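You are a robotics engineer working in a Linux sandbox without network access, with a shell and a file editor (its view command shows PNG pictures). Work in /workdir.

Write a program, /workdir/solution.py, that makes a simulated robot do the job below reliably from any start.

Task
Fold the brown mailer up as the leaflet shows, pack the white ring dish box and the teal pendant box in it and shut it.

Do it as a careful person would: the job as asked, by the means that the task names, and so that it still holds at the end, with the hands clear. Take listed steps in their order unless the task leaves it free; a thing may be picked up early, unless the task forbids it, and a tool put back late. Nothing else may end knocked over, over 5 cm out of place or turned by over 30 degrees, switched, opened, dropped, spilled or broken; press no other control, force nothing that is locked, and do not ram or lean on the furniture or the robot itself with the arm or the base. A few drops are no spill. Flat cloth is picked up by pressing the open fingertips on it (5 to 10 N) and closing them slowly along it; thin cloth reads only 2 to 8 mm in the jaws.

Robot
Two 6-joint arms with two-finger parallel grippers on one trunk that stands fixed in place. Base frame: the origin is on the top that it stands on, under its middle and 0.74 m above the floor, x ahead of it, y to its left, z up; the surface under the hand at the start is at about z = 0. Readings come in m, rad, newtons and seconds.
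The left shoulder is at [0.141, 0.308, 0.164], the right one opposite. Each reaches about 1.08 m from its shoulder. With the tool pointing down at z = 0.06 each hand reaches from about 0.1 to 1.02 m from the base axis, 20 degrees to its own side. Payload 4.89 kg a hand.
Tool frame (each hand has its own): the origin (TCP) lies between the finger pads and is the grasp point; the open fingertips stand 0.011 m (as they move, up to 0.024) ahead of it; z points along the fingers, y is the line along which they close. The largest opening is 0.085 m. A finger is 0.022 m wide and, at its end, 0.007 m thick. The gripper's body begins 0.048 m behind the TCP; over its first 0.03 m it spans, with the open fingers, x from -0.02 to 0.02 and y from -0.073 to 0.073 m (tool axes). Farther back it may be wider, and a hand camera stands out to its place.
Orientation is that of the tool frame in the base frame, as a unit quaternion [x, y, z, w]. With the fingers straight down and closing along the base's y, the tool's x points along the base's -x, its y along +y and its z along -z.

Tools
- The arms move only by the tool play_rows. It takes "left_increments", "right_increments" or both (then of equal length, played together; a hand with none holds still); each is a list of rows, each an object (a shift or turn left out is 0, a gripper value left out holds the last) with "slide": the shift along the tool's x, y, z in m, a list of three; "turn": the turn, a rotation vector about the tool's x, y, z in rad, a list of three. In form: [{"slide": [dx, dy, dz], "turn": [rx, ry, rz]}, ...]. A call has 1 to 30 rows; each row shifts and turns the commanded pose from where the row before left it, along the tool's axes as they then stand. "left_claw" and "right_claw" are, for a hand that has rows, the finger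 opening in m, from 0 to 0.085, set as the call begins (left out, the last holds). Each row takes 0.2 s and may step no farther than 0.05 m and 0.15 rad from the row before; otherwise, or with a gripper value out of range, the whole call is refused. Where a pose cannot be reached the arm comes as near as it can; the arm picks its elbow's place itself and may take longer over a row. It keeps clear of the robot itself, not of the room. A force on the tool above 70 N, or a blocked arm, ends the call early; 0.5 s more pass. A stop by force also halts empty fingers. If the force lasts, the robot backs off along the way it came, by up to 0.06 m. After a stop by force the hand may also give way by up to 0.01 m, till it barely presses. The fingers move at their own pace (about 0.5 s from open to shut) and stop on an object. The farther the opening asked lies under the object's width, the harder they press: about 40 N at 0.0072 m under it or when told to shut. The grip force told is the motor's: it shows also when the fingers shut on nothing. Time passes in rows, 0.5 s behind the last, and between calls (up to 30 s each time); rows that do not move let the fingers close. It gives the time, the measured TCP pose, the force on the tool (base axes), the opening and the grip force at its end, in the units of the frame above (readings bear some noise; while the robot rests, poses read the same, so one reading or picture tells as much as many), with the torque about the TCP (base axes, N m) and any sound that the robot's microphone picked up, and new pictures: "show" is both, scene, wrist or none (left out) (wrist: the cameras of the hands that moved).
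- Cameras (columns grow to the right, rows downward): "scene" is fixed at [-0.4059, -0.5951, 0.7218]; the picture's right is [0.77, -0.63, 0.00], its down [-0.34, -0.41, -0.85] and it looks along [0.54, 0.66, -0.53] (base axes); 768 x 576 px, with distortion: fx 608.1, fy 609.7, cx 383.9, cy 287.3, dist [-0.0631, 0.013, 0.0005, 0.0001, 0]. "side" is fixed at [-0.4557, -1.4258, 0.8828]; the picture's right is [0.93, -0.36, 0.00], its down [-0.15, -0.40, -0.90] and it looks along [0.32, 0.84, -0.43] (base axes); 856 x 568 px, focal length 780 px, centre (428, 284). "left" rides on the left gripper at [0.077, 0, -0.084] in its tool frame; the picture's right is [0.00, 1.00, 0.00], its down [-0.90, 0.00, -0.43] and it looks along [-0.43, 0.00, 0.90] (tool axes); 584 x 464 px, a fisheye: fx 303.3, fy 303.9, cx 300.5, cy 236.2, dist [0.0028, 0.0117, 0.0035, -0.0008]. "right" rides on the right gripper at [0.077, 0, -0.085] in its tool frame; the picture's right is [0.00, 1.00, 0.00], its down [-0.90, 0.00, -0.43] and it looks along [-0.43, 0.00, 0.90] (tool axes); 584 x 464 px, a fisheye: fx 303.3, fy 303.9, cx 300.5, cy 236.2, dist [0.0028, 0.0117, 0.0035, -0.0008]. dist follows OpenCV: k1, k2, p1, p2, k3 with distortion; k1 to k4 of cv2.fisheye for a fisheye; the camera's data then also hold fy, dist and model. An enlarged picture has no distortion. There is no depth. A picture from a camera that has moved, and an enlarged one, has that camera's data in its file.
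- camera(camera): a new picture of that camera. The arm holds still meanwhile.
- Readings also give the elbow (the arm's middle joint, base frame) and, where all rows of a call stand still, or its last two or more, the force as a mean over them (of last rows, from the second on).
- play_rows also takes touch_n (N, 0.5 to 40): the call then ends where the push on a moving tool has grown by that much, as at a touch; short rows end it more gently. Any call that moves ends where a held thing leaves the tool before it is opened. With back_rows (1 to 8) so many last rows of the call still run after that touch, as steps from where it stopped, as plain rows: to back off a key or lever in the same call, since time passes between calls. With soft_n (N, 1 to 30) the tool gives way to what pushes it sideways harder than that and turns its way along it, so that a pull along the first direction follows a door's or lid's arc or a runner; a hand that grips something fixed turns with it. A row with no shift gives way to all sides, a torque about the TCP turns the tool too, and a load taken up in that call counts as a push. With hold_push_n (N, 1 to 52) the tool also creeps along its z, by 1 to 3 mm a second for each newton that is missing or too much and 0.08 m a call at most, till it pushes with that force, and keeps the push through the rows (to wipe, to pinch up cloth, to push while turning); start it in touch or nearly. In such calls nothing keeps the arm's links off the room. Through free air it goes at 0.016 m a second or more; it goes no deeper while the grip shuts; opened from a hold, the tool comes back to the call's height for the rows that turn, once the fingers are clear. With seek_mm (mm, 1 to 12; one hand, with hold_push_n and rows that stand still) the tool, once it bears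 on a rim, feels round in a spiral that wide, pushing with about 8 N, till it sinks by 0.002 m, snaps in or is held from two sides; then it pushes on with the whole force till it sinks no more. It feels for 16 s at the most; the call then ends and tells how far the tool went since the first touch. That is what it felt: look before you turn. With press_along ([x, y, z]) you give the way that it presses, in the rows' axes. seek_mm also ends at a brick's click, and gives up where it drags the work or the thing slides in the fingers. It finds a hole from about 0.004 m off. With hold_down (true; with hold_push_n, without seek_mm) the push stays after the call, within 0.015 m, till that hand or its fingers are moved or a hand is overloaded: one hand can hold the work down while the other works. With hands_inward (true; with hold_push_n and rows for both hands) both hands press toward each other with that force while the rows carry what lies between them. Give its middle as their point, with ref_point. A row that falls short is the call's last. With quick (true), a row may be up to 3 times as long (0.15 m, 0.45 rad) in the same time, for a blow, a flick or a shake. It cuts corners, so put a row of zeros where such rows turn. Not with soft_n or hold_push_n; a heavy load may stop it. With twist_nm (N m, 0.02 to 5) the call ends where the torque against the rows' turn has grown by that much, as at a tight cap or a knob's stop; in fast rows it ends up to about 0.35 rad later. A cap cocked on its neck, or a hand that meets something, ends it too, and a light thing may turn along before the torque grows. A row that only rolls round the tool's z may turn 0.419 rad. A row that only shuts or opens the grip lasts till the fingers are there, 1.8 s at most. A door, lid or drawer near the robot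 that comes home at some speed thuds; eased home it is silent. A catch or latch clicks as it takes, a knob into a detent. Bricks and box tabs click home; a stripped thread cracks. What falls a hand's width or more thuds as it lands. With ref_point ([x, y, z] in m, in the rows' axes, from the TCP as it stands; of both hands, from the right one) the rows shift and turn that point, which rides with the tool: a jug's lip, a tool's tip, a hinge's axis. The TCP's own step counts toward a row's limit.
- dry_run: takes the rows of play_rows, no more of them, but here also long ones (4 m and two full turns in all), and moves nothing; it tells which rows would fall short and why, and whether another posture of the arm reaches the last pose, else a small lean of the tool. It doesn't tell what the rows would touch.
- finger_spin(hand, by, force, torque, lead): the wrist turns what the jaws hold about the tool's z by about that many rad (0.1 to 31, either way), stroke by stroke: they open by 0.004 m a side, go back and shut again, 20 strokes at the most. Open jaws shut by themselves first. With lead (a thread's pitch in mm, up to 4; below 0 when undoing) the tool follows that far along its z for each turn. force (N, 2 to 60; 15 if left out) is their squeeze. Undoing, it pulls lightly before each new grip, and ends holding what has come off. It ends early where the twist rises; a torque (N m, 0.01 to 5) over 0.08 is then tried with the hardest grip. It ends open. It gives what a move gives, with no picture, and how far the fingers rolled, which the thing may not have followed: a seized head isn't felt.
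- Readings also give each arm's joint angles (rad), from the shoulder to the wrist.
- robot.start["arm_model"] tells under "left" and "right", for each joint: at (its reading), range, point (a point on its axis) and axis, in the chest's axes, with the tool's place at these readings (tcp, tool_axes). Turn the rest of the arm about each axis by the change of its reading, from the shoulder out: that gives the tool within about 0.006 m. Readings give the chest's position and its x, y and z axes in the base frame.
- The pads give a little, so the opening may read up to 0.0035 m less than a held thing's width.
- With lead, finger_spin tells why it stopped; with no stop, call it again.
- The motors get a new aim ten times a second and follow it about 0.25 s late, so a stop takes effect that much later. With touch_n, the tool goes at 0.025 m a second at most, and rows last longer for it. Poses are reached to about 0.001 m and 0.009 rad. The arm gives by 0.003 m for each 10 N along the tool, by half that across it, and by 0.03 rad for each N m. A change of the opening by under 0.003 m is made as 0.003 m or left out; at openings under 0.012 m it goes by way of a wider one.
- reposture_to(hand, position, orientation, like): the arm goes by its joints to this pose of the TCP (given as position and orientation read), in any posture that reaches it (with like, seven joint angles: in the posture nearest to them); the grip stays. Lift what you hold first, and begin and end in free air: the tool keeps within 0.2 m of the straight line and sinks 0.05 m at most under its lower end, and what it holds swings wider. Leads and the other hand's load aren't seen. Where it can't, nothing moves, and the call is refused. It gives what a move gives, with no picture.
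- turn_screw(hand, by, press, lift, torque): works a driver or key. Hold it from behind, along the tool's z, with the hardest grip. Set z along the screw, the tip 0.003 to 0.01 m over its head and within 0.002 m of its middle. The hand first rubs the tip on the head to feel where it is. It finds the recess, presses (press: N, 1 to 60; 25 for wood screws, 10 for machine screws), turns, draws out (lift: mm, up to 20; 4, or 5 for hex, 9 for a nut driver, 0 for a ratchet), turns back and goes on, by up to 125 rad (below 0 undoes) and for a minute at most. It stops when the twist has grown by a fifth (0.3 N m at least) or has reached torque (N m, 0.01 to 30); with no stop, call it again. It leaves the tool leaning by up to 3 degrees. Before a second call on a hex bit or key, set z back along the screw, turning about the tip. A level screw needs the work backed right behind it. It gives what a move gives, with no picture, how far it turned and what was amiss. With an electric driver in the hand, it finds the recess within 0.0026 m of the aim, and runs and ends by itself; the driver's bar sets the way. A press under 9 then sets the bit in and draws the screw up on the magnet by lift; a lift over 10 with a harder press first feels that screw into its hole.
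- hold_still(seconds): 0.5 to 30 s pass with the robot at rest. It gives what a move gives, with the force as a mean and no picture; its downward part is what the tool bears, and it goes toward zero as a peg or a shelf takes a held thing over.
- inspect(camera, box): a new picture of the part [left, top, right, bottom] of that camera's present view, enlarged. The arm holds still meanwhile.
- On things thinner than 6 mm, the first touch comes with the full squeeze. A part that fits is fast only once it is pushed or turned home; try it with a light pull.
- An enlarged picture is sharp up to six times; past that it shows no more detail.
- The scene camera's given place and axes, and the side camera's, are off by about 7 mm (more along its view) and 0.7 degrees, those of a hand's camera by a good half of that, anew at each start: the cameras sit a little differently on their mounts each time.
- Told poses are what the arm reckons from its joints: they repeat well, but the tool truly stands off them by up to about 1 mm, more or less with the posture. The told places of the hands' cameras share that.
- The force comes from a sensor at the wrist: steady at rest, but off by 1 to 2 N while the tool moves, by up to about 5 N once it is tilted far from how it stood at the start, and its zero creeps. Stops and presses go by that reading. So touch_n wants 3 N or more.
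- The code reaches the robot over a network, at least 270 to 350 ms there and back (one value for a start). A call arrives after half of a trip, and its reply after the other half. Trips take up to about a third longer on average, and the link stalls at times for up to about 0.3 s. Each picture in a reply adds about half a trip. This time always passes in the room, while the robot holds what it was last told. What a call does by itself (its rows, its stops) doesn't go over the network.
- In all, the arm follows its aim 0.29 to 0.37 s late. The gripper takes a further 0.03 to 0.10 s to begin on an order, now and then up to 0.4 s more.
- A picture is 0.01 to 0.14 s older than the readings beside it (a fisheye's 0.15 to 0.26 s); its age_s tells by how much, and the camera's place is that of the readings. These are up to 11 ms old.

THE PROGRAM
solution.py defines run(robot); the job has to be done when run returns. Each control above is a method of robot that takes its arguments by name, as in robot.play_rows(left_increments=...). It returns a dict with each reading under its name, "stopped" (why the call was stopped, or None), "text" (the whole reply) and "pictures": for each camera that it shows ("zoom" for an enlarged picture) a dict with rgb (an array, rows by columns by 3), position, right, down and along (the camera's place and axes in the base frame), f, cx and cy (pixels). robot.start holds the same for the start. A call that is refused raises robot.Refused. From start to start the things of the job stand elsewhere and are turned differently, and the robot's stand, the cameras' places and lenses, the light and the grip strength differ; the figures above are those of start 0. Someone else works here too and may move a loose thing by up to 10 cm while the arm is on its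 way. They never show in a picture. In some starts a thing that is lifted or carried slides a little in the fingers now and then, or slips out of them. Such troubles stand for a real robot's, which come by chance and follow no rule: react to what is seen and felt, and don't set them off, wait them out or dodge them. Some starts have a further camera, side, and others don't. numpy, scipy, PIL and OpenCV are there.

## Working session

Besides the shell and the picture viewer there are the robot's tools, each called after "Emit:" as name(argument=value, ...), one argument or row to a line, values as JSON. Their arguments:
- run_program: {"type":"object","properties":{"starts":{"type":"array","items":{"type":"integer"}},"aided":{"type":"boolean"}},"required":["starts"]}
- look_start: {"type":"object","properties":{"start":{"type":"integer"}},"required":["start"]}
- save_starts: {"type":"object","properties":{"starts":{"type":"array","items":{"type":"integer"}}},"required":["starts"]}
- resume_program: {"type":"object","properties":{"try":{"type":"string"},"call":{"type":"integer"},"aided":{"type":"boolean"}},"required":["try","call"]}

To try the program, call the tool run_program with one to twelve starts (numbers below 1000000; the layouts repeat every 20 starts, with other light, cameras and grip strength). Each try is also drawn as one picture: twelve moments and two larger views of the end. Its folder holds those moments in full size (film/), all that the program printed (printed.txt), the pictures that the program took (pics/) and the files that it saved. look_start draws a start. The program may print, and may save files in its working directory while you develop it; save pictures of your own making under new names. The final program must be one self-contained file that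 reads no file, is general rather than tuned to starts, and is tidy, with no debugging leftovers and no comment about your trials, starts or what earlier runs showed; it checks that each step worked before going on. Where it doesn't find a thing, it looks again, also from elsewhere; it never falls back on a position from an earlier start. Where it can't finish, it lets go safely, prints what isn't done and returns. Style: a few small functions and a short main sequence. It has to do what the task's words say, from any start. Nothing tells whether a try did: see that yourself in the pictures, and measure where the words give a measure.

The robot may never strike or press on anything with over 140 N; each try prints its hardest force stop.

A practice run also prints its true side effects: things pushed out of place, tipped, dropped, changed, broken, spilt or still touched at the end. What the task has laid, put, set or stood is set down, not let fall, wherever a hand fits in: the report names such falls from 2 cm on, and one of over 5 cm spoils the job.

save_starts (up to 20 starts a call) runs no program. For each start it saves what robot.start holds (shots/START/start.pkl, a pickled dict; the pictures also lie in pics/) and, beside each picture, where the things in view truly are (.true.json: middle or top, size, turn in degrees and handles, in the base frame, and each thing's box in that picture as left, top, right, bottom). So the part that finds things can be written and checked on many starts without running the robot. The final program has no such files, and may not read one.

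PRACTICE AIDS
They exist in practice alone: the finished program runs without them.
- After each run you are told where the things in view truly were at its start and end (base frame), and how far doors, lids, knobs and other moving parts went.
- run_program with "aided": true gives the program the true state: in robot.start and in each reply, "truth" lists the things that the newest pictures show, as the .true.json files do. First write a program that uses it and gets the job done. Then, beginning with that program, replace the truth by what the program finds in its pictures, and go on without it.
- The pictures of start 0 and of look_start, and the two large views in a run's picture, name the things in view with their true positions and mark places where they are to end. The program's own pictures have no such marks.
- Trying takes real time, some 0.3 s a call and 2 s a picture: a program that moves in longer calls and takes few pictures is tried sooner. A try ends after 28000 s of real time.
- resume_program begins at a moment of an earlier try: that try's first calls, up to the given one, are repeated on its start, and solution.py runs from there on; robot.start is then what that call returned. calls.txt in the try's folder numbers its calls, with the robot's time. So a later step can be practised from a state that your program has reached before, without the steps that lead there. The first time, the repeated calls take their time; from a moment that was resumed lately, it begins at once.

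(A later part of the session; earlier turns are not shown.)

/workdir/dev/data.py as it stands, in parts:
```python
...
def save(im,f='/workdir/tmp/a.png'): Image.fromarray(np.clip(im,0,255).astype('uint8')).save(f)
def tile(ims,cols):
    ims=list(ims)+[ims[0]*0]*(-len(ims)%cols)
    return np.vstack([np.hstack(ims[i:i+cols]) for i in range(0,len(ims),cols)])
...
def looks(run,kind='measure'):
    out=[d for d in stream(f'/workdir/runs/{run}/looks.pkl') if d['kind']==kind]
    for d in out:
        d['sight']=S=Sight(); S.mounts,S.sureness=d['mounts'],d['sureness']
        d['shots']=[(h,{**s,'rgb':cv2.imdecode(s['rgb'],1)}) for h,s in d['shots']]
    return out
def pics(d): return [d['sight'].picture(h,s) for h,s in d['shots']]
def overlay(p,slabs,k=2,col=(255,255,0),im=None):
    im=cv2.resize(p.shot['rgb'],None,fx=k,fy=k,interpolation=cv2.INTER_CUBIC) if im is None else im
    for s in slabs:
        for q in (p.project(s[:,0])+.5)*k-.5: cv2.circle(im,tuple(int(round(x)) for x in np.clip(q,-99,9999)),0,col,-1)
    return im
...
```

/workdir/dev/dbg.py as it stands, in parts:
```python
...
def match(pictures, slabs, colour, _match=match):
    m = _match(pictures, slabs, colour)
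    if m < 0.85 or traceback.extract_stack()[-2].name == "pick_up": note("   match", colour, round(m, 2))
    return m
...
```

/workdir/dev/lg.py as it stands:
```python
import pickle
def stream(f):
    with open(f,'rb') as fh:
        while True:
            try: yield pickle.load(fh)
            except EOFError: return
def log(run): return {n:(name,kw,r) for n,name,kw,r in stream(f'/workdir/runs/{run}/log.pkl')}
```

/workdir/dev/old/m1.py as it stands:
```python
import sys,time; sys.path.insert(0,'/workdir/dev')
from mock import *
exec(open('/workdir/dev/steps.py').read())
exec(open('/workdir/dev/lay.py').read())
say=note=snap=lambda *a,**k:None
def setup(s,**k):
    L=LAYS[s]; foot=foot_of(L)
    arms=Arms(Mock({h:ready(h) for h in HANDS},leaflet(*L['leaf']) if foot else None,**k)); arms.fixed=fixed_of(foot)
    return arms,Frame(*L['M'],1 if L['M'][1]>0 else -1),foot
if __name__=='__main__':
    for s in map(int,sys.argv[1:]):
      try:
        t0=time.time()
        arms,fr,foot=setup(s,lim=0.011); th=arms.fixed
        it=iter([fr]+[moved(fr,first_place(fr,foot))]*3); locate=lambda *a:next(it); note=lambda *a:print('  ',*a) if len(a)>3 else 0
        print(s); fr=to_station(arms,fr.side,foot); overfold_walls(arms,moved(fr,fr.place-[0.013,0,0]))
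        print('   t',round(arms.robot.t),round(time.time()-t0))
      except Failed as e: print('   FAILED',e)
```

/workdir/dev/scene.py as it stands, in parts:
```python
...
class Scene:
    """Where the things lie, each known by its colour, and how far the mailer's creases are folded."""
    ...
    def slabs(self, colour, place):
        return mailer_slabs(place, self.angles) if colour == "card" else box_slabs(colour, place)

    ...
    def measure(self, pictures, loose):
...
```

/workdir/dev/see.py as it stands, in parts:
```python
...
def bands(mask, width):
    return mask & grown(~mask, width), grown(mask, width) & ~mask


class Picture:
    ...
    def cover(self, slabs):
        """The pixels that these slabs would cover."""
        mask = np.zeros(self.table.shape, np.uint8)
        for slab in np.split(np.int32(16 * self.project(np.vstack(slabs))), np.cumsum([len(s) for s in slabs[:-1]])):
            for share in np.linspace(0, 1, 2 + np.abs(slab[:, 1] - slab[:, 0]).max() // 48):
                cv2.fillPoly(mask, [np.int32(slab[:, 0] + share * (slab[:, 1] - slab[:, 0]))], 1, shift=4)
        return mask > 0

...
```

Emit:
run_program(
  starts=[40,42,47,52,53,54,55,56],
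  aided=true,
)

```text
start 40: the program ran to its end; ended at 763 s after 307 calls; force stops 0; side effects: none; picture: runs/045_start40/film.png
truly, at the start (base frame, m): brown mailer middle [0.001, 0.211, 0.002], turned -82.0 degrees; white ring dish box middle [0.228, -0.122, 0.01], turned 6.0 degrees; brown mailer inside top [0.005, 0.211, 0.003], turned -82.0 degrees; teal pendant box middle [0.301, -0.309, 0.009], turned -127.0 degrees; mailer leaflet middle [0.381, 0.18, 0.133], turned -90.0 degrees; brown mailer tuck flap middle [0.242, 0.245, 0.002], turned to -0.0 degrees (shut 90.0, open 0.0); brown mailer right lid wing middle [0.179, 0.135, 0.002], turned to 0.0 degrees (shut 90.0, open 0.0); brown mailer left lid wing middle [0.151, 0.333, 0.002], turned to 0.0 degrees (shut 90.0, open 0.0)
truly, at the end (base frame, m): brown mailer middle [0.218, -0.003, 0.002], turned -88.0 degrees; white ring dish box middle [0.215, -0.003, 0.013], turned -88.0 degrees; brown mailer inside top [0.222, -0.003, 0.003], turned -88.0 degrees; teal pendant box middle [0.217, -0.003, 0.032], turned 92.0 degrees; brown mailer left wall top middle [0.215, 0.082, 0.064], turned to 89.8 degrees (shut 90.0, open 0.0); brown mailer right wall top middle [0.221, -0.089, 0.063], turned to 92.4 degrees (shut 90.0, open 0.0); brown mailer lid middle [0.219, -0.003, 0.061], turned to 91.5 degrees (shut 90.0, open 0.0); brown mailer left lid wing middle [0.217, 0.069, 0.039], turned to 101.2 degrees (shut 90.0, open 0.0); brown mailer left inner wall middle [0.215, 0.078, 0.033], turned to 89.5 degrees (shut 90.0, open 0.0); brown mailer left outer wall middle [0.215, 0.085, 0.033], turned to 89.6 degrees (shut 90.0, open 0.0); brown mailer left front ear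 middle [0.185, 0.081, 0.031], turned to 89.5 degrees (shut 90.0, open 0.0); brown mailer left back ear middle [0.244, 0.083, 0.031], turned to 89.5 degrees (shut 90.0, open 0.0); brown mailer right lid wing middle [0.222, -0.076, 0.039], turned to 101.1 degrees (shut 90.0, open 0.0); brown mailer right back ear middle [0.25, -0.087, 0.031], turned to 89.5 degrees (shut 90.0, open 0.0); brown mailer right outer wall middle [0.222, -0.092, 0.033], turned to 89.6 degrees (shut 90.0, open 0.0); brown mailer right inner wall middle [0.221, -0.085, 0.033], turned to 87.0 degrees (shut 90.0, open 0.0)
truly, parts that move: brown mailer tuck flap turns from 90 (shut) to 0 (open) degrees: -0 at the start, -9.6 to 106.6 on the way, 88.1 at the end; brown mailer right lid wing turns from 90 (shut) to 0 (open) degrees: 0 at the start, 0 to 172 on the way, 101.1 at the end; brown mailer left lid wing turns from 90 (shut) to 0 (open) degrees: 0 at the start, 0 to 172 on the way, 101.2 at the end; brown mailer lid turns from 90 (shut) to 0 (open) degrees: -0 at the start, -7.9 to 91.5 on the way, 91.5 at the end; brown mailer right back ear turns from 90 (shut) to 0 (open) degrees: 0 at the start, -17.9 to 156.6 on the way, 89.5 at the end; brown mailer back wall turns from 90 (shut) to 0 (open) degrees: -0 at the start, -0 to 144.1 on the way, 91 at the end; brown mailer right outer wall turns from 90 (shut) to 0 (open) degrees: -0 at the start, -0.2 to 90.4 on the way, 89.6 at the end; brown mailer right wall top turns from 90 (shut) to 0 (open) degrees: 0 at the start, 0 to 99.3 on the way, 92.4 at the end

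start 42: the program ran to its end; ended at 539 s after 201 calls; force stops 0; side effects: none; picture: runs/045_start42/film.png
truly, at the start (base frame, m): brown mailer middle [0.085, 0.219, 0.002], turned -72.0 degrees; white ring dish box middle [0.385, -0.321, 0.01], turned 115.0 degrees; brown mailer inside top [0.089, 0.22, 0.003], turned -72.0 degrees; teal pendant box middle [0.137, -0.196, 0.009], turned 88.0 degrees; mailer leaflet middle [0.499, 0.065, 0.133], turned -82.0 degrees; brown mailer tuck flap middle [0.317, 0.293, 0.002], turned to -0.0 degrees (shut 90.0, open 0.0); brown mailer lid middle [0.243, 0.269, 0.002], turned to -0.0 degrees (shut 90.0, open 0.0); brown mailer right lid wing middle [0.273, 0.174, 0.002], turned to 0.0 degrees (shut 90.0, open 0.0); brown mailer left lid wing middle [0.213, 0.364, 0.002], turned to 0.0 degrees (shut 90.0, open 0.0)
truly, at the end (base frame, m): brown mailer middle [0.085, 0.219, 0.002], turned -72.0 degrees; white ring dish box middle [0.385, -0.321, 0.01], turned 115.0 degrees; brown mailer inside top [0.089, 0.22, 0.003], turned -72.0 degrees; teal pendant box middle [0.461, -0.237, 0.009], turned -90.0 degrees
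truly, parts that move: brown mailer tuck flap turns from 90 (shut) to 0 (open) degrees: -0 at the start, -0 to -0 on the way, -0 at the end; brown mailer lid turns from 90 (shut) to 0 (open) degrees: -0 at the start, -0 to -0 on the way, -0 at the end; brown mailer right lid wing turns from 90 (shut) to 0 (open) degrees: 0 at the start, 0 to 0 on the way, 0 at the end; brown mailer left lid wing turns from 90 (shut) to 0 (open) degrees: 0 at the start, 0 to 0 on the way, 0 at the end; brown mailer right back ear turns from 90 (shut) to 0 (open) degrees: 0 at the start, 0 to 0 on the way, 0 at the end; brown mailer back wall turns from 90 (shut) to 0 (open) degrees: -0 at the start, -0 to -0 on the way, -0 at the end; brown mailer right outer wall turns from 90 (shut) to 0 (open) degrees: -0 at the start, -0 to -0 on the way, -0 at the end; brown mailer right wall top turns from 90 (shut) to 0 (open) degrees: 0 at the start, 0 to 0 on the way, 0 at the end
Stopped: Failed('the blank could not be dragged into place'). Not done: bring_; fold_w; fold_s; fold_w; pack_b; shut_m.

start 47: the program ran to its end; ended at 713 s after 279 calls; force stops 0; side effects: none; picture: runs/045_start47/film.png
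truly, at the start (base frame, m): brown mailer middle [0.147, -0.157, 0.002], turned 90.0 degrees; white ring dish box middle [0.065, 0.104, 0.012], turned -21.0 degrees; brown mailer inside top [0.143, -0.157, 0.003], turned 90.0 degrees; teal pendant box middle [0.217, 0.274, 0.009], turned 43.0 degrees
truly, at the end (base frame, m): brown mailer middle [0.223, 0.006, 0.002], turned -93.0 degrees; white ring dish box middle [0.22, 0.006, 0.013], turned -92.0 degrees; brown mailer inside top [0.227, 0.005, 0.003], turned -93.0 degrees; teal pendant box middle [0.223, 0.006, 0.032], turned 87.0 degrees; brown mailer right wall top middle [0.218, -0.08, 0.064], turned to 86.8 degrees (shut 90.0, open 0.0); brown mailer left wall top middle [0.227, 0.091, 0.063], turned to 91.1 degrees (shut 90.0, open 0.0); brown mailer lid middle [0.223, 0.006, 0.061], turned to 91.5 degrees (shut 90.0, open 0.0); brown mailer right lid wing middle [0.22, -0.067, 0.039], turned to 101.1 degrees (shut 90.0, open 0.0); brown mailer right inner wall middle [0.219, -0.076, 0.033], turned to 92.5 degrees (shut 90.0, open 0.0); brown mailer right outer wall middle [0.218, -0.083, 0.033], turned to 89.6 degrees (shut 90.0, open 0.0); brown mailer right front ear middle [0.189, -0.078, 0.031], turned to 89.5 degrees (shut 90.0, open 0.0); brown mailer right back ear middle [0.247, -0.081, 0.031], turned to 89.5 degrees (shut 90.0, open 0.0); brown mailer left lid wing middle [0.227, 0.078, 0.039], turned to 101.0 degrees (shut 90.0, open 0.0); brown mailer left back ear middle [0.256, 0.089, 0.031], turned to 89.5 degrees (shut 90.0, open 0.0); brown mailer left outer wall middle [0.227, 0.094, 0.033], turned to 89.6 degrees (shut 90.0, open 0.0); brown mailer left inner wall middle [0.226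, 0.087, 0.033], turned to 88.2 degrees (shut 90.0, open 0.0)
truly, parts that move: brown mailer right inner wall turns from 90 (shut) to 0 (open) degrees: 0 at the start, 0 to 110.2 on the way, 92.5 at the end; brown mailer right front ear turns from 90 (shut) to 0 (open) degrees: -0 at the start, -11 to 150.7 on the way, 89.5 at the end; brown mailer right wall top turns from 90 (shut) to 0 (open) degrees: -0 at the start, -0.1 to 93 on the way, 86.8 at the end; brown mailer right outer wall turns from 90 (shut) to 0 (open) degrees: -0 at the start, -19.6 to 90.4 on the way, 89.6 at the end; brown mailer right back ear turns from 90 (shut) to 0 (open) degrees: 0 at the start, -13.7 to 152.3 on the way, 89.5 at the end; brown mailer right lid wing turns from 90 (shut) to 0 (open) degrees: 0 at the start, 0 to 172 on the way, 101.1 at the end; brown mailer front wall turns from 90 (shut) to 0 (open) degrees: -0 at the start, -0 to 139.8 on the way, 89.3 at the end; brown mailer left front ear turns from 90 (shut) to 0 (open) degrees: -0 at the start, -7.4 to 155.7 on the way, 89.5 at the end

start 52: the program ran to its end; ended at 272 s after 113 calls; force stops 0; side effects: none; picture: runs/045_start52/film.png
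truly, at the start (base frame, m): brown mailer middle [0.055, 0.204, 0.002], turned -58.0 degrees; white ring dish box middle [0.253, -0.147, 0.01], turned 117.0 degrees; brown mailer inside top [0.058, 0.206, 0.003], turned -58.0 degrees; teal pendant box middle [0.017, -0.192, 0.009], turned -16.0 degrees; mailer leaflet middle [0.441, 0.072, 0.133], turned -86.0 degrees; brown mailer right lid wing middle [0.248, 0.208, 0.002], turned to 0.0 degrees (shut 90.0, open 0.0); brown mailer right back ear middle [0.182, 0.156, 0.002], turned to 0.0 degrees (shut 90.0, open 0.0); brown mailer right inner wall middle [0.155, 0.045, 0.002], turned to 0.0 degrees (shut 90.0, open 0.0); brown mailer right wall top middle [0.137, 0.074, 0.002], turned to 0.0 degrees (shut 90.0, open 0.0); brown mailer right outer wall middle [0.118, 0.103, 0.002], turned to -0.0 degrees (shut 90.0, open 0.0); brown mailer lid middle [0.195, 0.292, 0.002], turned to -0.0 degrees (shut 90.0, open 0.0); brown mailer tuck flap middle [0.262, 0.334, 0.002], turned to -0.0 degrees (shut 90.0, open 0.0); brown mailer back wall middle [0.126, 0.249, 0.002], turned to -0.0 degrees (shut 90.0, open 0.0); brown mailer right front ear middle [0.043, 0.069, 0.002], turned to -0.0 degrees (shut 90.0, open 0.0)
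truly, at the end (base frame, m): brown mailer middle [0.192, -0.117, 0.002], turned -88.0 degrees; white ring dish box middle [0.448, -0.243, 0.01], turned -90.0 degrees; brown mailer inside top [0.196, -0.117, 0.003], turned -88.0 degrees; teal pendant box middle [-0.044, -0.161, 0.009], turned 0.0 degrees; brown mailer tuck flap middle [0.401, -0.111, 0.097], turned to 46.1 degrees (shut 90.0, open 0.0); brown mailer lid middle [0.347, -0.113, 0.049], turned to 1.2 degrees (shut 90.0, open 0.0); brown mailer right lid wing middle [0.35, -0.212, 0.049], turned to 0.7 degrees (shut 90.0, open 0.0); brown mailer left lid wing middle [0.344, -0.013, 0.049], turned to -0.5 degrees (shut 90.0, open 0.0); brown mailer left back ear middle [0.268, -0.007, 0.014], turned to 0.9 degrees (shut 90.0, open 0.0); brown mailer left wall top middle [0.187, 0.036, 0.002], turned to -0.0 degrees (shut 90.0, open 0.0); brown mailer left front ear middle [0.115, -0.012, 0.023], turned to -0.0 degrees (shut 90.0, open 0.0); brown mailer left outer wall middle [0.188, 0.002, 0.002], turned to 0.0 degrees (shut 90.0, open 0.0); brown mailer left inner wall middle [0.186, 0.07, 0.002], turned to -0.0 degrees (shut 90.0, open 0.0); mailer leaflet middle [0.443, 0.073, 0.133], turned -86.0 degrees; brown mailer back wall middle [0.273, -0.115, 0.014], turned to 24.3 degrees (shut 90.0, open 0.0); brown mailer right back ear middle [0.275, -0.223, 0.014], turned to 0.6 degrees (shut 90.0, open 0.0)
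truly, parts that move: brown mailer right lid wing turns from 90 (shut) to 0 (open) degrees: 0 at the start, 0 to 0.7 on the way, 0.7 at the end; brown mailer right back ear turns from 90 (shut) to 0 (open) degrees: 0 at the start, 0 to 0.6 on the way, 0.6 at the end; brown mailer right inner wall turns from 90 (shut) to 0 (open) degrees: 0 at the start, 0 to 0 on the way, 0 at the end; brown mailer right wall top turns from 90 (shut) to 0 (open) degrees: 0 at the start, 0 to 0 on the way, 0 at the end; brown mailer right outer wall turns from 90 (shut) to 0 (open) degrees: -0 at the start, -0 to 0.8 on the way, 0.8 at the end; brown mailer lid turns from 90 (shut) to 0 (open) degrees: -0 at the start, -0 to 7 on the way, 1.2 at the end; brown mailer tuck flap turns from 90 (shut) to 0 (open) degrees: -0 at the start, -0.1 to 83.6 on the way, 46.1 at the end; brown mailer back wall turns from 90 (shut) to 0 (open) degrees: -0 at the start, -0 to 52.7 on the way, 24.3 at the end
Stopped: Failed('the blank did not come along to the station'). Not done: bring_; fold_w; fold_s; fold_w; pack_b; shut_m.

start 53: the program ran to its end; ended at 591 s after 229 calls; force stops 0; side effects: none; picture: runs/045_start53/film.png
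truly, at the start (base frame, m): brown mailer middle [0.174, -0.248, 0.002], turned 63.0 degrees; white ring dish box middle [0.001, 0.235, 0.01], turned -6.0 degrees; brown mailer inside top [0.171, -0.246, 0.003], turned 63.0 degrees; teal pendant box middle [0.287, 0.221, 0.009], turned 100.0 degrees
truly, at the end (base frame, m): brown mailer middle [0.236, -0.09, 0.002], turned 2.0 degrees; white ring dish box middle [-0.091, 0.188, 0.01], turned 0.0 degrees; brown mailer inside top [0.236, -0.086, 0.003], turned 2.0 degrees; teal pendant box middle [-0.189, 0.284, 0.009], turned 90.0 degrees
truly, parts that move: brown mailer right inner wall turns from 90 (shut) to 0 (open) degrees: 0 at the start, 0 to 0 on the way, -0 at the end; brown mailer right wall top turns from 90 (shut) to 0 (open) degrees: 0 at the start, 0 to 0 on the way, -0 at the end; brown mailer right lid wing turns from 90 (shut) to 0 (open) degrees: 0 at the start, 0 to 0.4 on the way, 0.4 at the end; brown mailer right back ear turns from 90 (shut) to 0 (open) degrees: 0 at the start, 0 to 0.4 on the way, 0.4 at the end; brown mailer right outer wall turns from 90 (shut) to 0 (open) degrees: -0 at the start, -0 to 0.7 on the way, 0.1 at the end; brown mailer right front ear turns from 90 (shut) to 0 (open) degrees: -0 at the start, -0 to -0 on the way, -0 at the end; brown mailer front wall turns from 90 (shut) to 0 (open) degrees: 0 at the start, 0 to 83.7 on the way, 46.1 at the end; brown mailer back wall turns from 90 (shut) to 0 (open) degrees: -0 at the start, -0 to 1.3 on the way, -0 at the end
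Stopped: Failed('the tuck flap could not be gripped'). Not done: bring_; fold_w; fold_s; fold_w; pack_b; shut_m.

start 54: the program ran to its end; ended at 78 s after 32 calls; force stops 0; side effects: none; picture: runs/045_start54/film.png
truly, at the start (base frame, m): brown mailer middle [0.047, 0.175, 0.002], turned -95.0 degrees; white ring dish box middle [0.083, -0.263, 0.01], turned -2.0 degrees; brown mailer inside top [0.051, 0.174, 0.003], turned -95.0 degrees; teal pendant box middle [0.161, -0.094, 0.009], turned -26.0 degrees; mailer leaflet middle [0.416, 0.256, 0.133], turned -75.0 degrees; brown mailer left lid wing middle [0.221, 0.259, 0.002], turned to 0.0 degrees (shut 90.0, open 0.0); brown mailer tuck flap middle [0.29, 0.153, 0.002], turned to -0.0 degrees (shut 90.0, open 0.0); brown mailer left back ear middle [0.139, 0.275, 0.002], turned to 0.0 degrees (shut 90.0, open 0.0); brown mailer lid middle [0.212, 0.16, 0.002], turned to -0.0 degrees (shut 90.0, open 0.0); brown mailer left inner wall middle [0.064, 0.362, 0.002], turned to 0.0 degrees (shut 90.0, open 0.0); brown mailer left wall top middle [0.061, 0.328, 0.002], turned to 0.0 degrees (shut 90.0, open 0.0); brown mailer left outer wall middle [0.058, 0.294, 0.002], turned to -0.0 degrees (shut 90.0, open 0.0); brown mailer back wall middle [0.131, 0.167, 0.002], turned to -0.0 degrees (shut 90.0, open 0.0)
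truly, at the end (base frame, m): brown mailer middle [0.047, 0.175, 0.002], turned -95.0 degrees; white ring dish box middle [0.083, -0.263, 0.01], turned -2.0 degrees; brown mailer inside top [0.051, 0.174, 0.003], turned -95.0 degrees; teal pendant box middle [0.161, -0.094, 0.009], turned -26.0 degrees; brown mailer right inner wall middle [0.031, -0.012, 0.002], turned to 0.0 degrees (shut 90.0, open 0.0); brown mailer right wall top middle [0.034, 0.022, 0.002], turned to 0.0 degrees (shut 90.0, open 0.0); brown mailer right outer wall middle [0.037, 0.056, 0.002], turned to -0.0 degrees (shut 90.0, open 0.0); brown mailer right back ear middle [0.12, 0.06, 0.002], turned to 0.0 degrees (shut 90.0, open 0.0); brown mailer right lid wing middle [0.203, 0.061, 0.002], turned to 0.0 degrees (shut 90.0, open 0.0); brown mailer back wall middle [0.131, 0.167, 0.002], turned to -0.0 degrees (shut 90.0, open 0.0)
truly, parts that move: brown mailer left lid wing turns from 90 (shut) to 0 (open) degrees: 0 at the start, 0 to 0 on the way, 0 at the end; brown mailer tuck flap turns from 90 (shut) to 0 (open) degrees: -0 at the start, -0 to -0 on the way, -0 at the end; brown mailer left back ear turns from 90 (shut) to 0 (open) degrees: 0 at the start, 0 to 0 on the way, 0 at the end; brown mailer lid turns from 90 (shut) to 0 (open) degrees: -0 at the start, -0 to -0 on the way, -0 at the end; brown mailer left inner wall turns from 90 (shut) to 0 (open) degrees: 0 at the start, 0 to 0 on the way, 0 at the end; brown mailer left wall top turns from 90 (shut) to 0 (open) degrees: 0 at the start, 0 to 0 on the way, 0 at the end; brown mailer left outer wall turns from 90 (shut) to 0 (open) degrees: -0 at the start, -0 to -0 on the way, -0 at the end; brown mailer back wall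 turns from 90 (shut) to 0 (open) degrees: -0 at the start, -0 to -0 on the way, -0 at the end
Stopped: Failed("left hand out of reach, approached as far as the arm can: row 2 (row 2: . Not done: clear_; bring_; fold_w; fold_s; fold_w; pack_b; shut_m.

start 55: the program ran to its end; ended at 826 s after 325 calls; force stops 1, the hardest at 70 N; side effects: none; picture: runs/045_start55/film.png
truly, at the start (base frame, m): brown mailer middle [0.099, -0.203, 0.002], turned -121.0 degrees; white ring dish box middle [0.153, -0.697, 0.01], turned -24.0 degrees; brown mailer inside top [0.102, -0.205, 0.003], turned -121.0 degrees; teal pendant box middle [0.295, -0.612, 0.009], turned -174.0 degrees; mailer leaflet middle [0.454, -0.239, 0.133], turned -86.0 degrees
truly, at the end (base frame, m): brown mailer middle [0.224, -0.001, 0.002], turned -89.0 degrees; white ring dish box middle [0.221, -0.003, 0.013], turned 91.0 degrees; brown mailer inside top [0.228, -0.001, 0.003], turned -89.0 degrees; teal pendant box middle [0.222, -0.004, 0.032], turned -88.0 degrees; brown mailer left wall top middle [0.222, 0.084, 0.064], turned to 90.7 degrees (shut 90.0, open 0.0); brown mailer right wall top middle [0.226, -0.087, 0.064], turned to 88.8 degrees (shut 90.0, open 0.0); brown mailer lid middle [0.225, -0.001, 0.061], turned to 91.5 degrees (shut 90.0, open 0.0); brown mailer left lid wing middle [0.224, 0.071, 0.039], turned to 101.1 degrees (shut 90.0, open 0.0); brown mailer left outer wall middle [0.222, 0.087, 0.033], turned to 89.6 degrees (shut 90.0, open 0.0); brown mailer left inner wall middle [0.222, 0.08, 0.033], turned to 88.6 degrees (shut 90.0, open 0.0); brown mailer left front ear middle [0.192, 0.083, 0.031], turned to 89.6 degrees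 (shut 90.0, open 0.0); brown mailer left back ear middle [0.251, 0.084, 0.031], turned to 89.5 degrees (shut 90.0, open 0.0); brown mailer right lid wing middle [0.227, -0.075, 0.039], turned to 99.5 degrees (shut 90.0, open 0.0); brown mailer right back ear middle [0.255, -0.086, 0.031], turned to 89.5 degrees (shut 90.0, open 0.0); brown mailer right outer wall middle [0.226, -0.09, 0.033], turned to 89.6 degrees (shut 90.0, open 0.0); brown mailer right inner wall middle [0.226, -0.083, 0.033], turned to 90.6 degrees (shut 90.0, open 0.0)
truly, parts that move: brown mailer left inner wall turns from 90 (shut) to 0 (open) degrees: 0 at the start, -0.1 to 108.8 on the way, 88.6 at the end; brown mailer left wall top turns from 90 (shut) to 0 (open) degrees: 0 at the start, 0 to 99.2 on the way, 90.7 at the end; brown mailer left front ear turns from 90 (shut) to 0 (open) degrees: -0 at the start, -8.4 to 158.1 on the way, 89.6 at the end; brown mailer left outer wall turns from 90 (shut) to 0 (open) degrees: -0 at the start, -0 to 90.4 on the way, 89.6 at the end; brown mailer left lid wing turns from 90 (shut) to 0 (open) degrees: 0 at the start, 0 to 172 on the way, 101.1 at the end; brown mailer left back ear turns from 90 (shut) to 0 (open) degrees: 0 at the start, -18.4 to 159.2 on the way, 89.5 at the end; brown mailer lid turns from 90 (shut) to 0 (open) degrees: -0 at the start, -7.3 to 91.5 on the way, 91.5 at the end; brown mailer back wall turns from 90 (shut) to 0 (open) degrees: -0 at the start, -0 to 144.3 on the way, 91 at the end

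start 56: the program ran to its end; ended at 717 s after 275 calls; force stops 0; side effects: none; picture: runs/045_start56/film.png
truly, at the start (base frame, m): brown mailer middle [0.116, 0.208, 0.002], turned -75.0 degrees; white ring dish box middle [0.358, -0.023, 0.01], turned 103.0 degrees; brown mailer inside top [0.12, 0.209, 0.003], turned -75.0 degrees; teal pendant box middle [0.153, -0.145, 0.009], turned -168.0 degrees; mailer leaflet middle [0.507, 0.288, 0.133], turned -86.0 degrees; brown mailer left lid wing middle [0.25, 0.347, 0.002], turned to 0.0 degrees (shut 90.0, open 0.0); brown mailer tuck flap middle [0.352, 0.271, 0.002], turned to -0.0 degrees (shut 90.0, open 0.0); brown mailer right lid wing middle [0.302, 0.155, 0.002], turned to 0.0 degrees (shut 90.0, open 0.0); brown mailer left back ear middle [0.167, 0.333, 0.002], turned to 0.0 degrees (shut 90.0, open 0.0); brown mailer lid middle [0.276, 0.251, 0.002], turned to -0.0 degrees (shut 90.0, open 0.0); brown mailer right back ear middle [0.224, 0.125, 0.002], turned to 0.0 degrees (shut 90.0, open 0.0); brown mailer back wall middle [0.197, 0.229, 0.002], turned to -0.0 degrees (shut 90.0, open 0.0); brown mailer left inner wall middle [0.067, 0.389, 0.002], turned to 0.0 degrees (shut 90.0, open 0.0); brown mailer left wall top middle [0.076, 0.356, 0.002], turned to 0.0 degrees (shut 90.0, open 0.0); brown mailer right inner wall middle [0.165, 0.026, 0.002], turned to 0.0 degrees (shut 90.0, open 0.0); brown mailer left outer wall middle [0.085, 0.323, 0.002], turned to -0.0 degrees (shut 90.0, open 0.0)
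truly, at the end (base frame, m): brown mailer middle [0.223, -0.003, 0.002], turned -89.0 degrees; white ring dish box middle [0.22, 0.0, 0.013], turned 91.0 degrees; brown mailer inside top [0.227, -0.003, 0.003], turned -89.0 degrees; teal pendant box middle [0.221, -0.002, 0.032], turned -88.0 degrees; brown mailer left wall top middle [0.221, 0.082, 0.064], turned to 89.6 degrees (shut 90.0, open 0.0); brown mailer right wall top middle [0.225, -0.088, 0.063], turned to 92.0 degrees (shut 90.0, open 0.0); brown mailer lid middle [0.224, -0.003, 0.061], turned to 91.5 degrees (shut 90.0, open 0.0); brown mailer left lid wing middle [0.223, 0.07, 0.039], turned to 100.3 degrees (shut 90.0, open 0.0); brown mailer left outer wall middle [0.221, 0.085, 0.033], turned to 89.6 degrees (shut 90.0, open 0.0); brown mailer left inner wall middle [0.221, 0.078, 0.033], turned to 89.7 degrees (shut 90.0, open 0.0); brown mailer left front ear middle [0.192, 0.081, 0.031], turned to 89.5 degrees (shut 90.0, open 0.0); brown mailer left back ear middle [0.25, 0.083, 0.031], turned to 89.5 degrees (shut 90.0, open 0.0); brown mailer right lid wing middle [0.226, -0.076, 0.039], turned to 101.2 degrees (shut 90.0, open 0.0); brown mailer right back ear middle [0.254, -0.088, 0.031], turned to 89.5 degrees (shut 90.0, open 0.0); brown mailer right outer wall middle [0.225, -0.092, 0.033], turned to 89.6 degrees (shut 90.0, open 0.0); brown mailer right inner wall middle [0.225, -0.085, 0.033], turned to 87.4 degrees (shut 90.0, open 0.0)
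truly, parts that move: brown mailer left lid wing turns from 90 (shut) to 0 (open) degrees: 0 at the start, 0 to 172 on the way, 100.3 at the end; brown mailer tuck flap turns from 90 (shut) to 0 (open) degrees: -0 at the start, -10.2 to 107.1 on the way, 88.1 at the end; brown mailer right lid wing turns from 90 (shut) to 0 (open) degrees: 0 at the start, 0 to 172 on the way, 101.2 at the end; brown mailer left back ear turns from 90 (shut) to 0 (open) degrees: 0 at the start, -16.9 to 150.9 on the way, 89.5 at the end; brown mailer lid turns from 90 (shut) to 0 (open) degrees: -0 at the start, -8.1 to 91.5 on the way, 91.5 at the end; brown mailer right back ear turns from 90 (shut) to 0 (open) degrees: 0 at the start, -16.9 to 157.9 on the way, 89.5 at the end; brown mailer back wall turns from 90 (shut) to 0 (open) degrees: -0 at the start, -0 to 143.7 on the way, 91 at the end; brown mailer left inner wall turns from 90 (shut) to 0 (open) degrees: 0 at the start, 0 to 109.9 on the way, 89.7 at the end
```

```bash
cd /workdir; for s in 40 42 47 52 53 54 55 56; do echo "--- $s"; grep -E "False|match|FAILED|force on|out of reach" runs/045_start$s/notes.txt | cut -c1-140 | head -12; done; tail -22 runs/045_start52/notes.txt | cut -c1-150;  tail -12 runs/045_start54/notes.txt | cut -c1-200
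```

```text
--- 40
   match white 0.83
   match white 0.76
   match white 0.83
   match white 0.77
   match white 0.85
   match white 0.85
   match white 0.77
   match teal 0.94
   match card 0.76
   match card 0.81
   match card 0.82
   match card 0.84
--- 42
   match teal 0.84
   match teal 0.74
   match card 0.69
   LOOK pinch_flap:909 False [ 1.2 -1.1 -0.5]
   match card 0.66
   LOOK pinch_flap:909 False [ 1.2 -1.1 -0.5]
   match card 0.69
   LOOK pinch_flap:909 False [ 1.2 -1.2 -0.5]
   match card 0.68
   LOOK pinch_flap:909 False [ 1.1 -0.9 -0.5]
   match card 0.68
   LOOK pinch_flap:909 False [ 1.  -1.1 -0.5]
--- 47
   match white 0.71
   match white 0.62
   match white 0.79
   match white 0.71
   match teal 0.97
   match card 0.8
   match white 0.87
   match teal 0.94
--- 52
   match teal 0.83
   match white 0.84
   match white 0.76
   match white 0.84
   match white 0.71
   match white 0.83
   match teal 0.9
   match card 0.83
   match card 0.8
   match card 0.65
   LOOK raise_lid:981 False [ 9. -2.  0.] B:32/28 L:7/2 T:42/47
FAILED Failed('the blank did not come along to the station') ['bring_blank:996', 'raise_lid:982']
--- 53
   match white 0.82
   match white 0.87
   match teal 0.91
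   match card 0.69
   LOOK pinch_flap:909 False [1.2 1.9 0. ]
   match card 0.7
   LOOK pinch_flap:909 False [-0.9  1.6 -0.1]
   match card 0.68
   LOOK pinch_flap:909 False [-1.1  1.7 -0.1]
   match card 0.72
   LOOK pinch_flap:909 False [-1.   1.5 -0.1]
   match card 0.7
--- 54
#27 pick_up:763 t=70.2 L[1,0,0]w85.1 r[0,2,0]w85.1  left hand out of reach, approached as far as the arm can:row 7 (row 7: the arm would mee
#30 pick_up:769 t=74.7 L[0,0,0]w85.1 r[0,1,0]w85.1  left hand out of reach, approached as far as the arm can:row 2 (row 2: the arm would mee
FAILED Failed("left hand out of reach, approached as far as the arm can: row 2 (row 2: the arm would meet the robot's body; short by 0.023 m
#31 let_go:1314 t=76.5 L[0,1,0]w85.1 r[0,1,0]w85.1  left hand out of reach, approached as far as the arm can:row 4 (row 4: the arm would mee
--- 55
   match card 0.78
   match card 0.75
   LOOK drag_blank:945 False [-1.5 -1.   1. ] F:44/46
   match card 0.84
   match card 0.85
#163 fold_sides:1175 t=438.8 l[0,1,3]w0.0 R[0,0,0]w9.5 M=(0.211,0.118,0.002,-91.0,0) stopped:stopped in row 3 (left hand): the force on the 
   match white 0.84
   match teal 0.87
   HOLDS teal False (0.384, -0.514, 0.009, 98.0, 180)
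   match teal 0.83
   match teal 0.74
--- 56
   match white 0.85
   match white 0.75
   match teal 0.78
   match white 0.83
   match white 0.73
   match teal 0.77
#94 pinch_flap:914 t=220.3 L[-3,11,46]w0.0 r[1,0,-1]w50.4 
#95 lift_edge:892 t=222.7 l[-3,11,46]w0.0 R[14,-9,2]w52.7 
#96 lift_edge:893 t=223.9 l[-3,10,46]w0.0 R[17,-13,1]w53.6 
#97 lift_edge:896 t=227.5 l[-3,11,46]w0.0 R[10,-8,8]w52.7 T=49.6
#98 lift_edge:898 t=229.2 l[-3,10,46]w0.0 R[0,0,0]w50.4 T=21.6
#99 pinch_flap:919 t=230.8 l[-3,10,45]w0.0 R[0,0,-1]w50.4 
#100 pinch_flap:920 t=233.6 l[-4,10,46]w0.0 R[5,-2,2]w51.7 T=58.9
#101 pinch_flap:921 t=235.2 l[-3,10,46]w0.0 R[4,-5,0]w2.7 T=83.6
#102 raise_lid:967 t=239.1 L[0,0,0]w0.0 r[1,-1,0]w2.7 M=(0.051,0.152,0.002,-119.0,0)
#103 raise_lid:970 t=240.8 l[0,0,0]w0.0 R[-2,0,0]w3.2 M=(0.109,0.151,0.002,-119.0,0)
#104 raise_lid:971 t=242.6 L[0,0,0]w0.0 r[-1,0,0]w3.2 M=(0.11,0.151,0.002,-119.0,0)
#105 raise_lid:972 t=244.2 L[-2,4,18]w0.0 r[0,0,0]w3.2 
#106 raise_lid:973 t=247.7 l[0,2,17]w0.0 R[-1,-3,-2]w3.2 B=52.7 L=7.0 M=(0.111,0.151,0.002,-119.0,0) T=31.3
#107 raise_lid:974 t=249.1 L[0,0,-1]w0.0 r[0,0,-1]w2.7 B=29.9 L=3.2 M=(0.089,0.166,0.014,-119.0,13) T=45.3
#108 raise_lid:976 t=255.3 L[0,0,0]w0.0 r[1,0,-1]w2.7 M=(0.089,0.167,0.014,-119.0,13)
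#109 raise_lid:978 t=261.2 l[0,0,0]w0.0 R[0,1,-1]w2.7 B=27.7 M=(0.206,-0.115,0.015,-90.0,14)
#110 raise_lid:980 t=267.1 L[1,0,0]w85.3 r[0,1,0]w2.7 
   match card 0.65
   LOOK raise_lid:981 False [ 9. -2.  0.] B:32/28 L:7/2 T:42/47
FAILED Failed('the blank did not come along to the station') ['bring_blank:996', 'raise_lid:982']
#112 let_go:1314 t=270.0 L[0,1,-1]w85.3 r[0,1,-1]w2.7 
#113 let_go:1314 t=272.1 l[0,0,-1]w85.3 R[0,0,-1]w32.8 B=24.3 M=(0.192,-0.117,0.002,-88.0,0)
   FIND search:638 white True [  0.083  -0.264 177.714] (0.083, -0.263, 0.01, -2.0, 0)
   FIND search:638 teal True [  0.162  -0.094 153.532] (0.161, -0.094, 0.009, -26.0, 0)
== STAGE clear_boxes 24
#25 pick_up:761 t=60.8 l[0,0,0]w85.1 R[0,2,0]w85.1 
#26 pick_up:763 t=67.9 L[0,0,0]w85.1 r[0,1,0]w85.1 
#27 pick_up:763 t=70.2 L[1,0,0]w85.1 r[0,2,0]w85.1  left hand out of reach, approached as far as the arm can:row 7 (row 7: the arm would meet the other arm; short by 0.007 m and 0.0 rad)
#28 pick_up:763 t=71.4 L[1,0,0]w85.1 R[0,2,0]w85.1 
   FIND pick_up:764 white True [  0.082  -0.263 177.539] (0.083, -0.263, 0.01, -2.0, 0)
#30 pick_up:769 t=74.7 L[0,0,0]w85.1 r[0,1,0]w85.1  left hand out of reach, approached as far as the arm can:row 2 (row 2: the arm would meet the robot's body; short by 0.023 m and 0.0 rad)
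FAILED Failed("left hand out of reach, approached as far as the arm can: row 2 (row 2: the arm would meet the robot's body; short by 0.023 m and 0.0 rad)") ['clear_boxes:828', 'park_box:807', 'pick_up
#31 let_go:1314 t=76.5 L[0,1,0]w85.1 r[0,1,0]w85.1  left hand out of reach, approached as far as the arm can:row 4 (row 4: the arm would meet the other arm; short by 0.039 m and 0.0 rad)
#32 let_go:1314 t=78.0 l[0,0,0]w85.1 R[0,1,0]w85.1 
```

```bash
cd /workdir/dev && cat > q3.py <<'E'
from data import *
def redo(d):
    P=pics(d); sc=Scene(type('A',(),{'obstacles':{}})); sc.sight=d['sight']; sc.places=dict(d['places']); sc.angles=dict(d['angles'])
    return P,sc,sc.measure(P,d['loose'])
def classes(p):
    im=np.zeros(p.table.shape+(3,),'uint8')
    im[p.table]=(90,70,160)
    for c,col in (('card',(200,140,60)),('white',(230,230,230)),('teal',(0,200,180))): im[p.shows[c]]=col
    return im
if __name__=='__main__':
    ims=[]
    for run in ('045_start42','045_start53','045_start52'):
        for d in looks(run):
            P,sc,ok=redo(d)
            if not ok: break
        print(run,d['n'],[round(match([p],sc.slabs('card',sc.places['card']),'card'),2) for p in P])
        for p in P: ims+=[np.vstack([overlay(p,sc.slabs('card',sc.places['card']),1),classes(p)])]
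    save(cv2.resize(np.hstack(ims),None,fx=.66,fy=.66,interpolation=cv2.INTER_AREA))
E
OMP_NUM_THREADS=1 python3 q3.py; sed -n '2,9p' q3.py >> data.py
```

```text
045_start42 44 [np.float64(0.81), np.float64(0.37)]
045_start53 81 [np.float64(0.64), np.float64(0.69)]
045_start52 111 [np.float64(0.33)]
```

View /workdir/tmp/a.png

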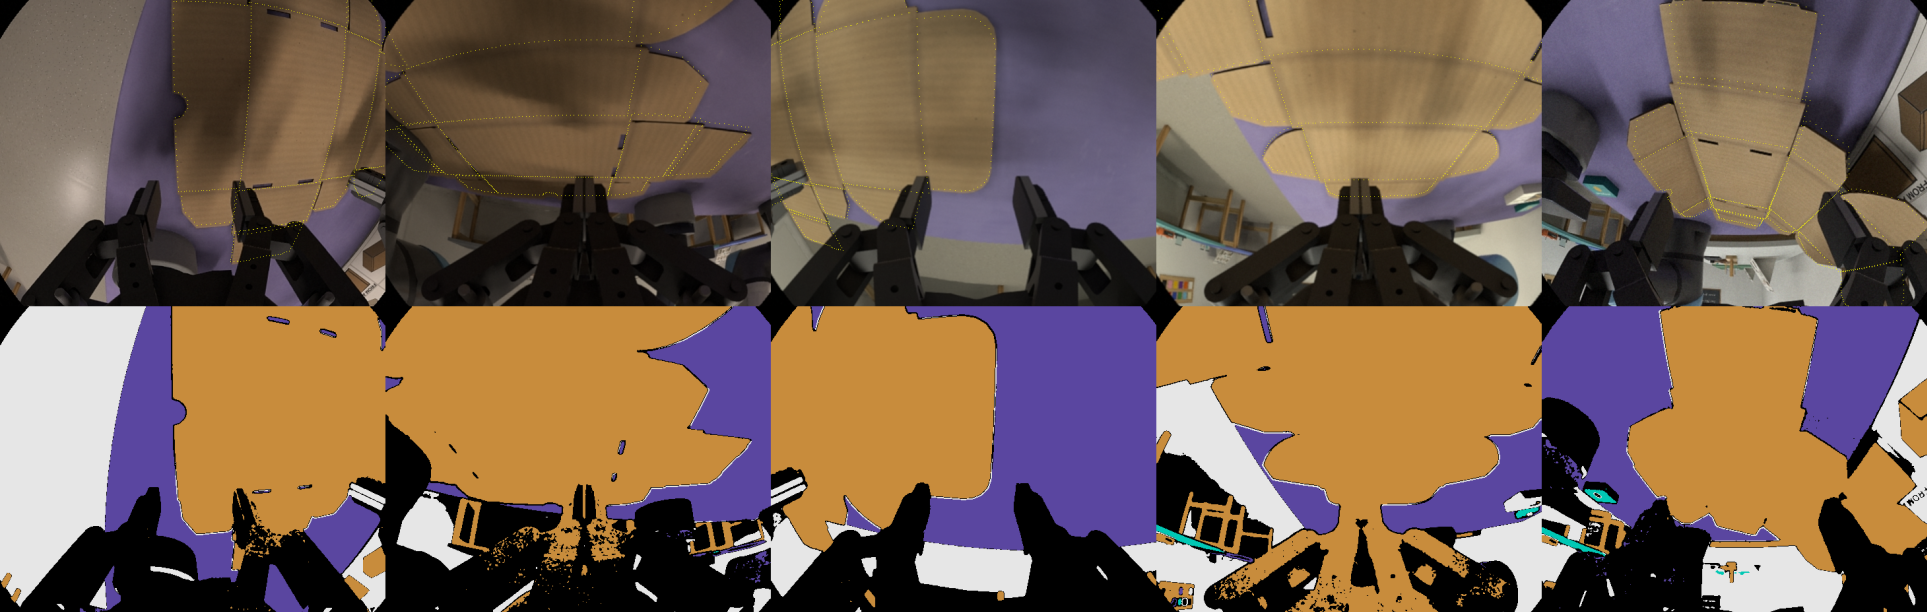

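```bash
cd /workdir/dev && cat > q3.py <<'E'
from data import *
import m1
_m=m1.match; G={}
def mm(P,s,c): G['s']=s; return _m(P,s,c)
m1.match=mm
ims=[]
for run in ('045_start42','045_start53','045_start52'):
    for d in looks(run):
        P,sc,ok=redo(d)
        if not ok: break
    for p in P:
        im=p.shot['rgb'].copy(); i,o=bands(p.cover(G['s']),5)
        im[i&p.table]=(0,0,255); im[o&p.shows['card']]=(255,0,0); im[o&p.table]=(0,255,0); ims.append(im)
save(tile(ims,3))
E
OMP_NUM_THREADS=1 python3 q3.py
```

```text
(no output)
```

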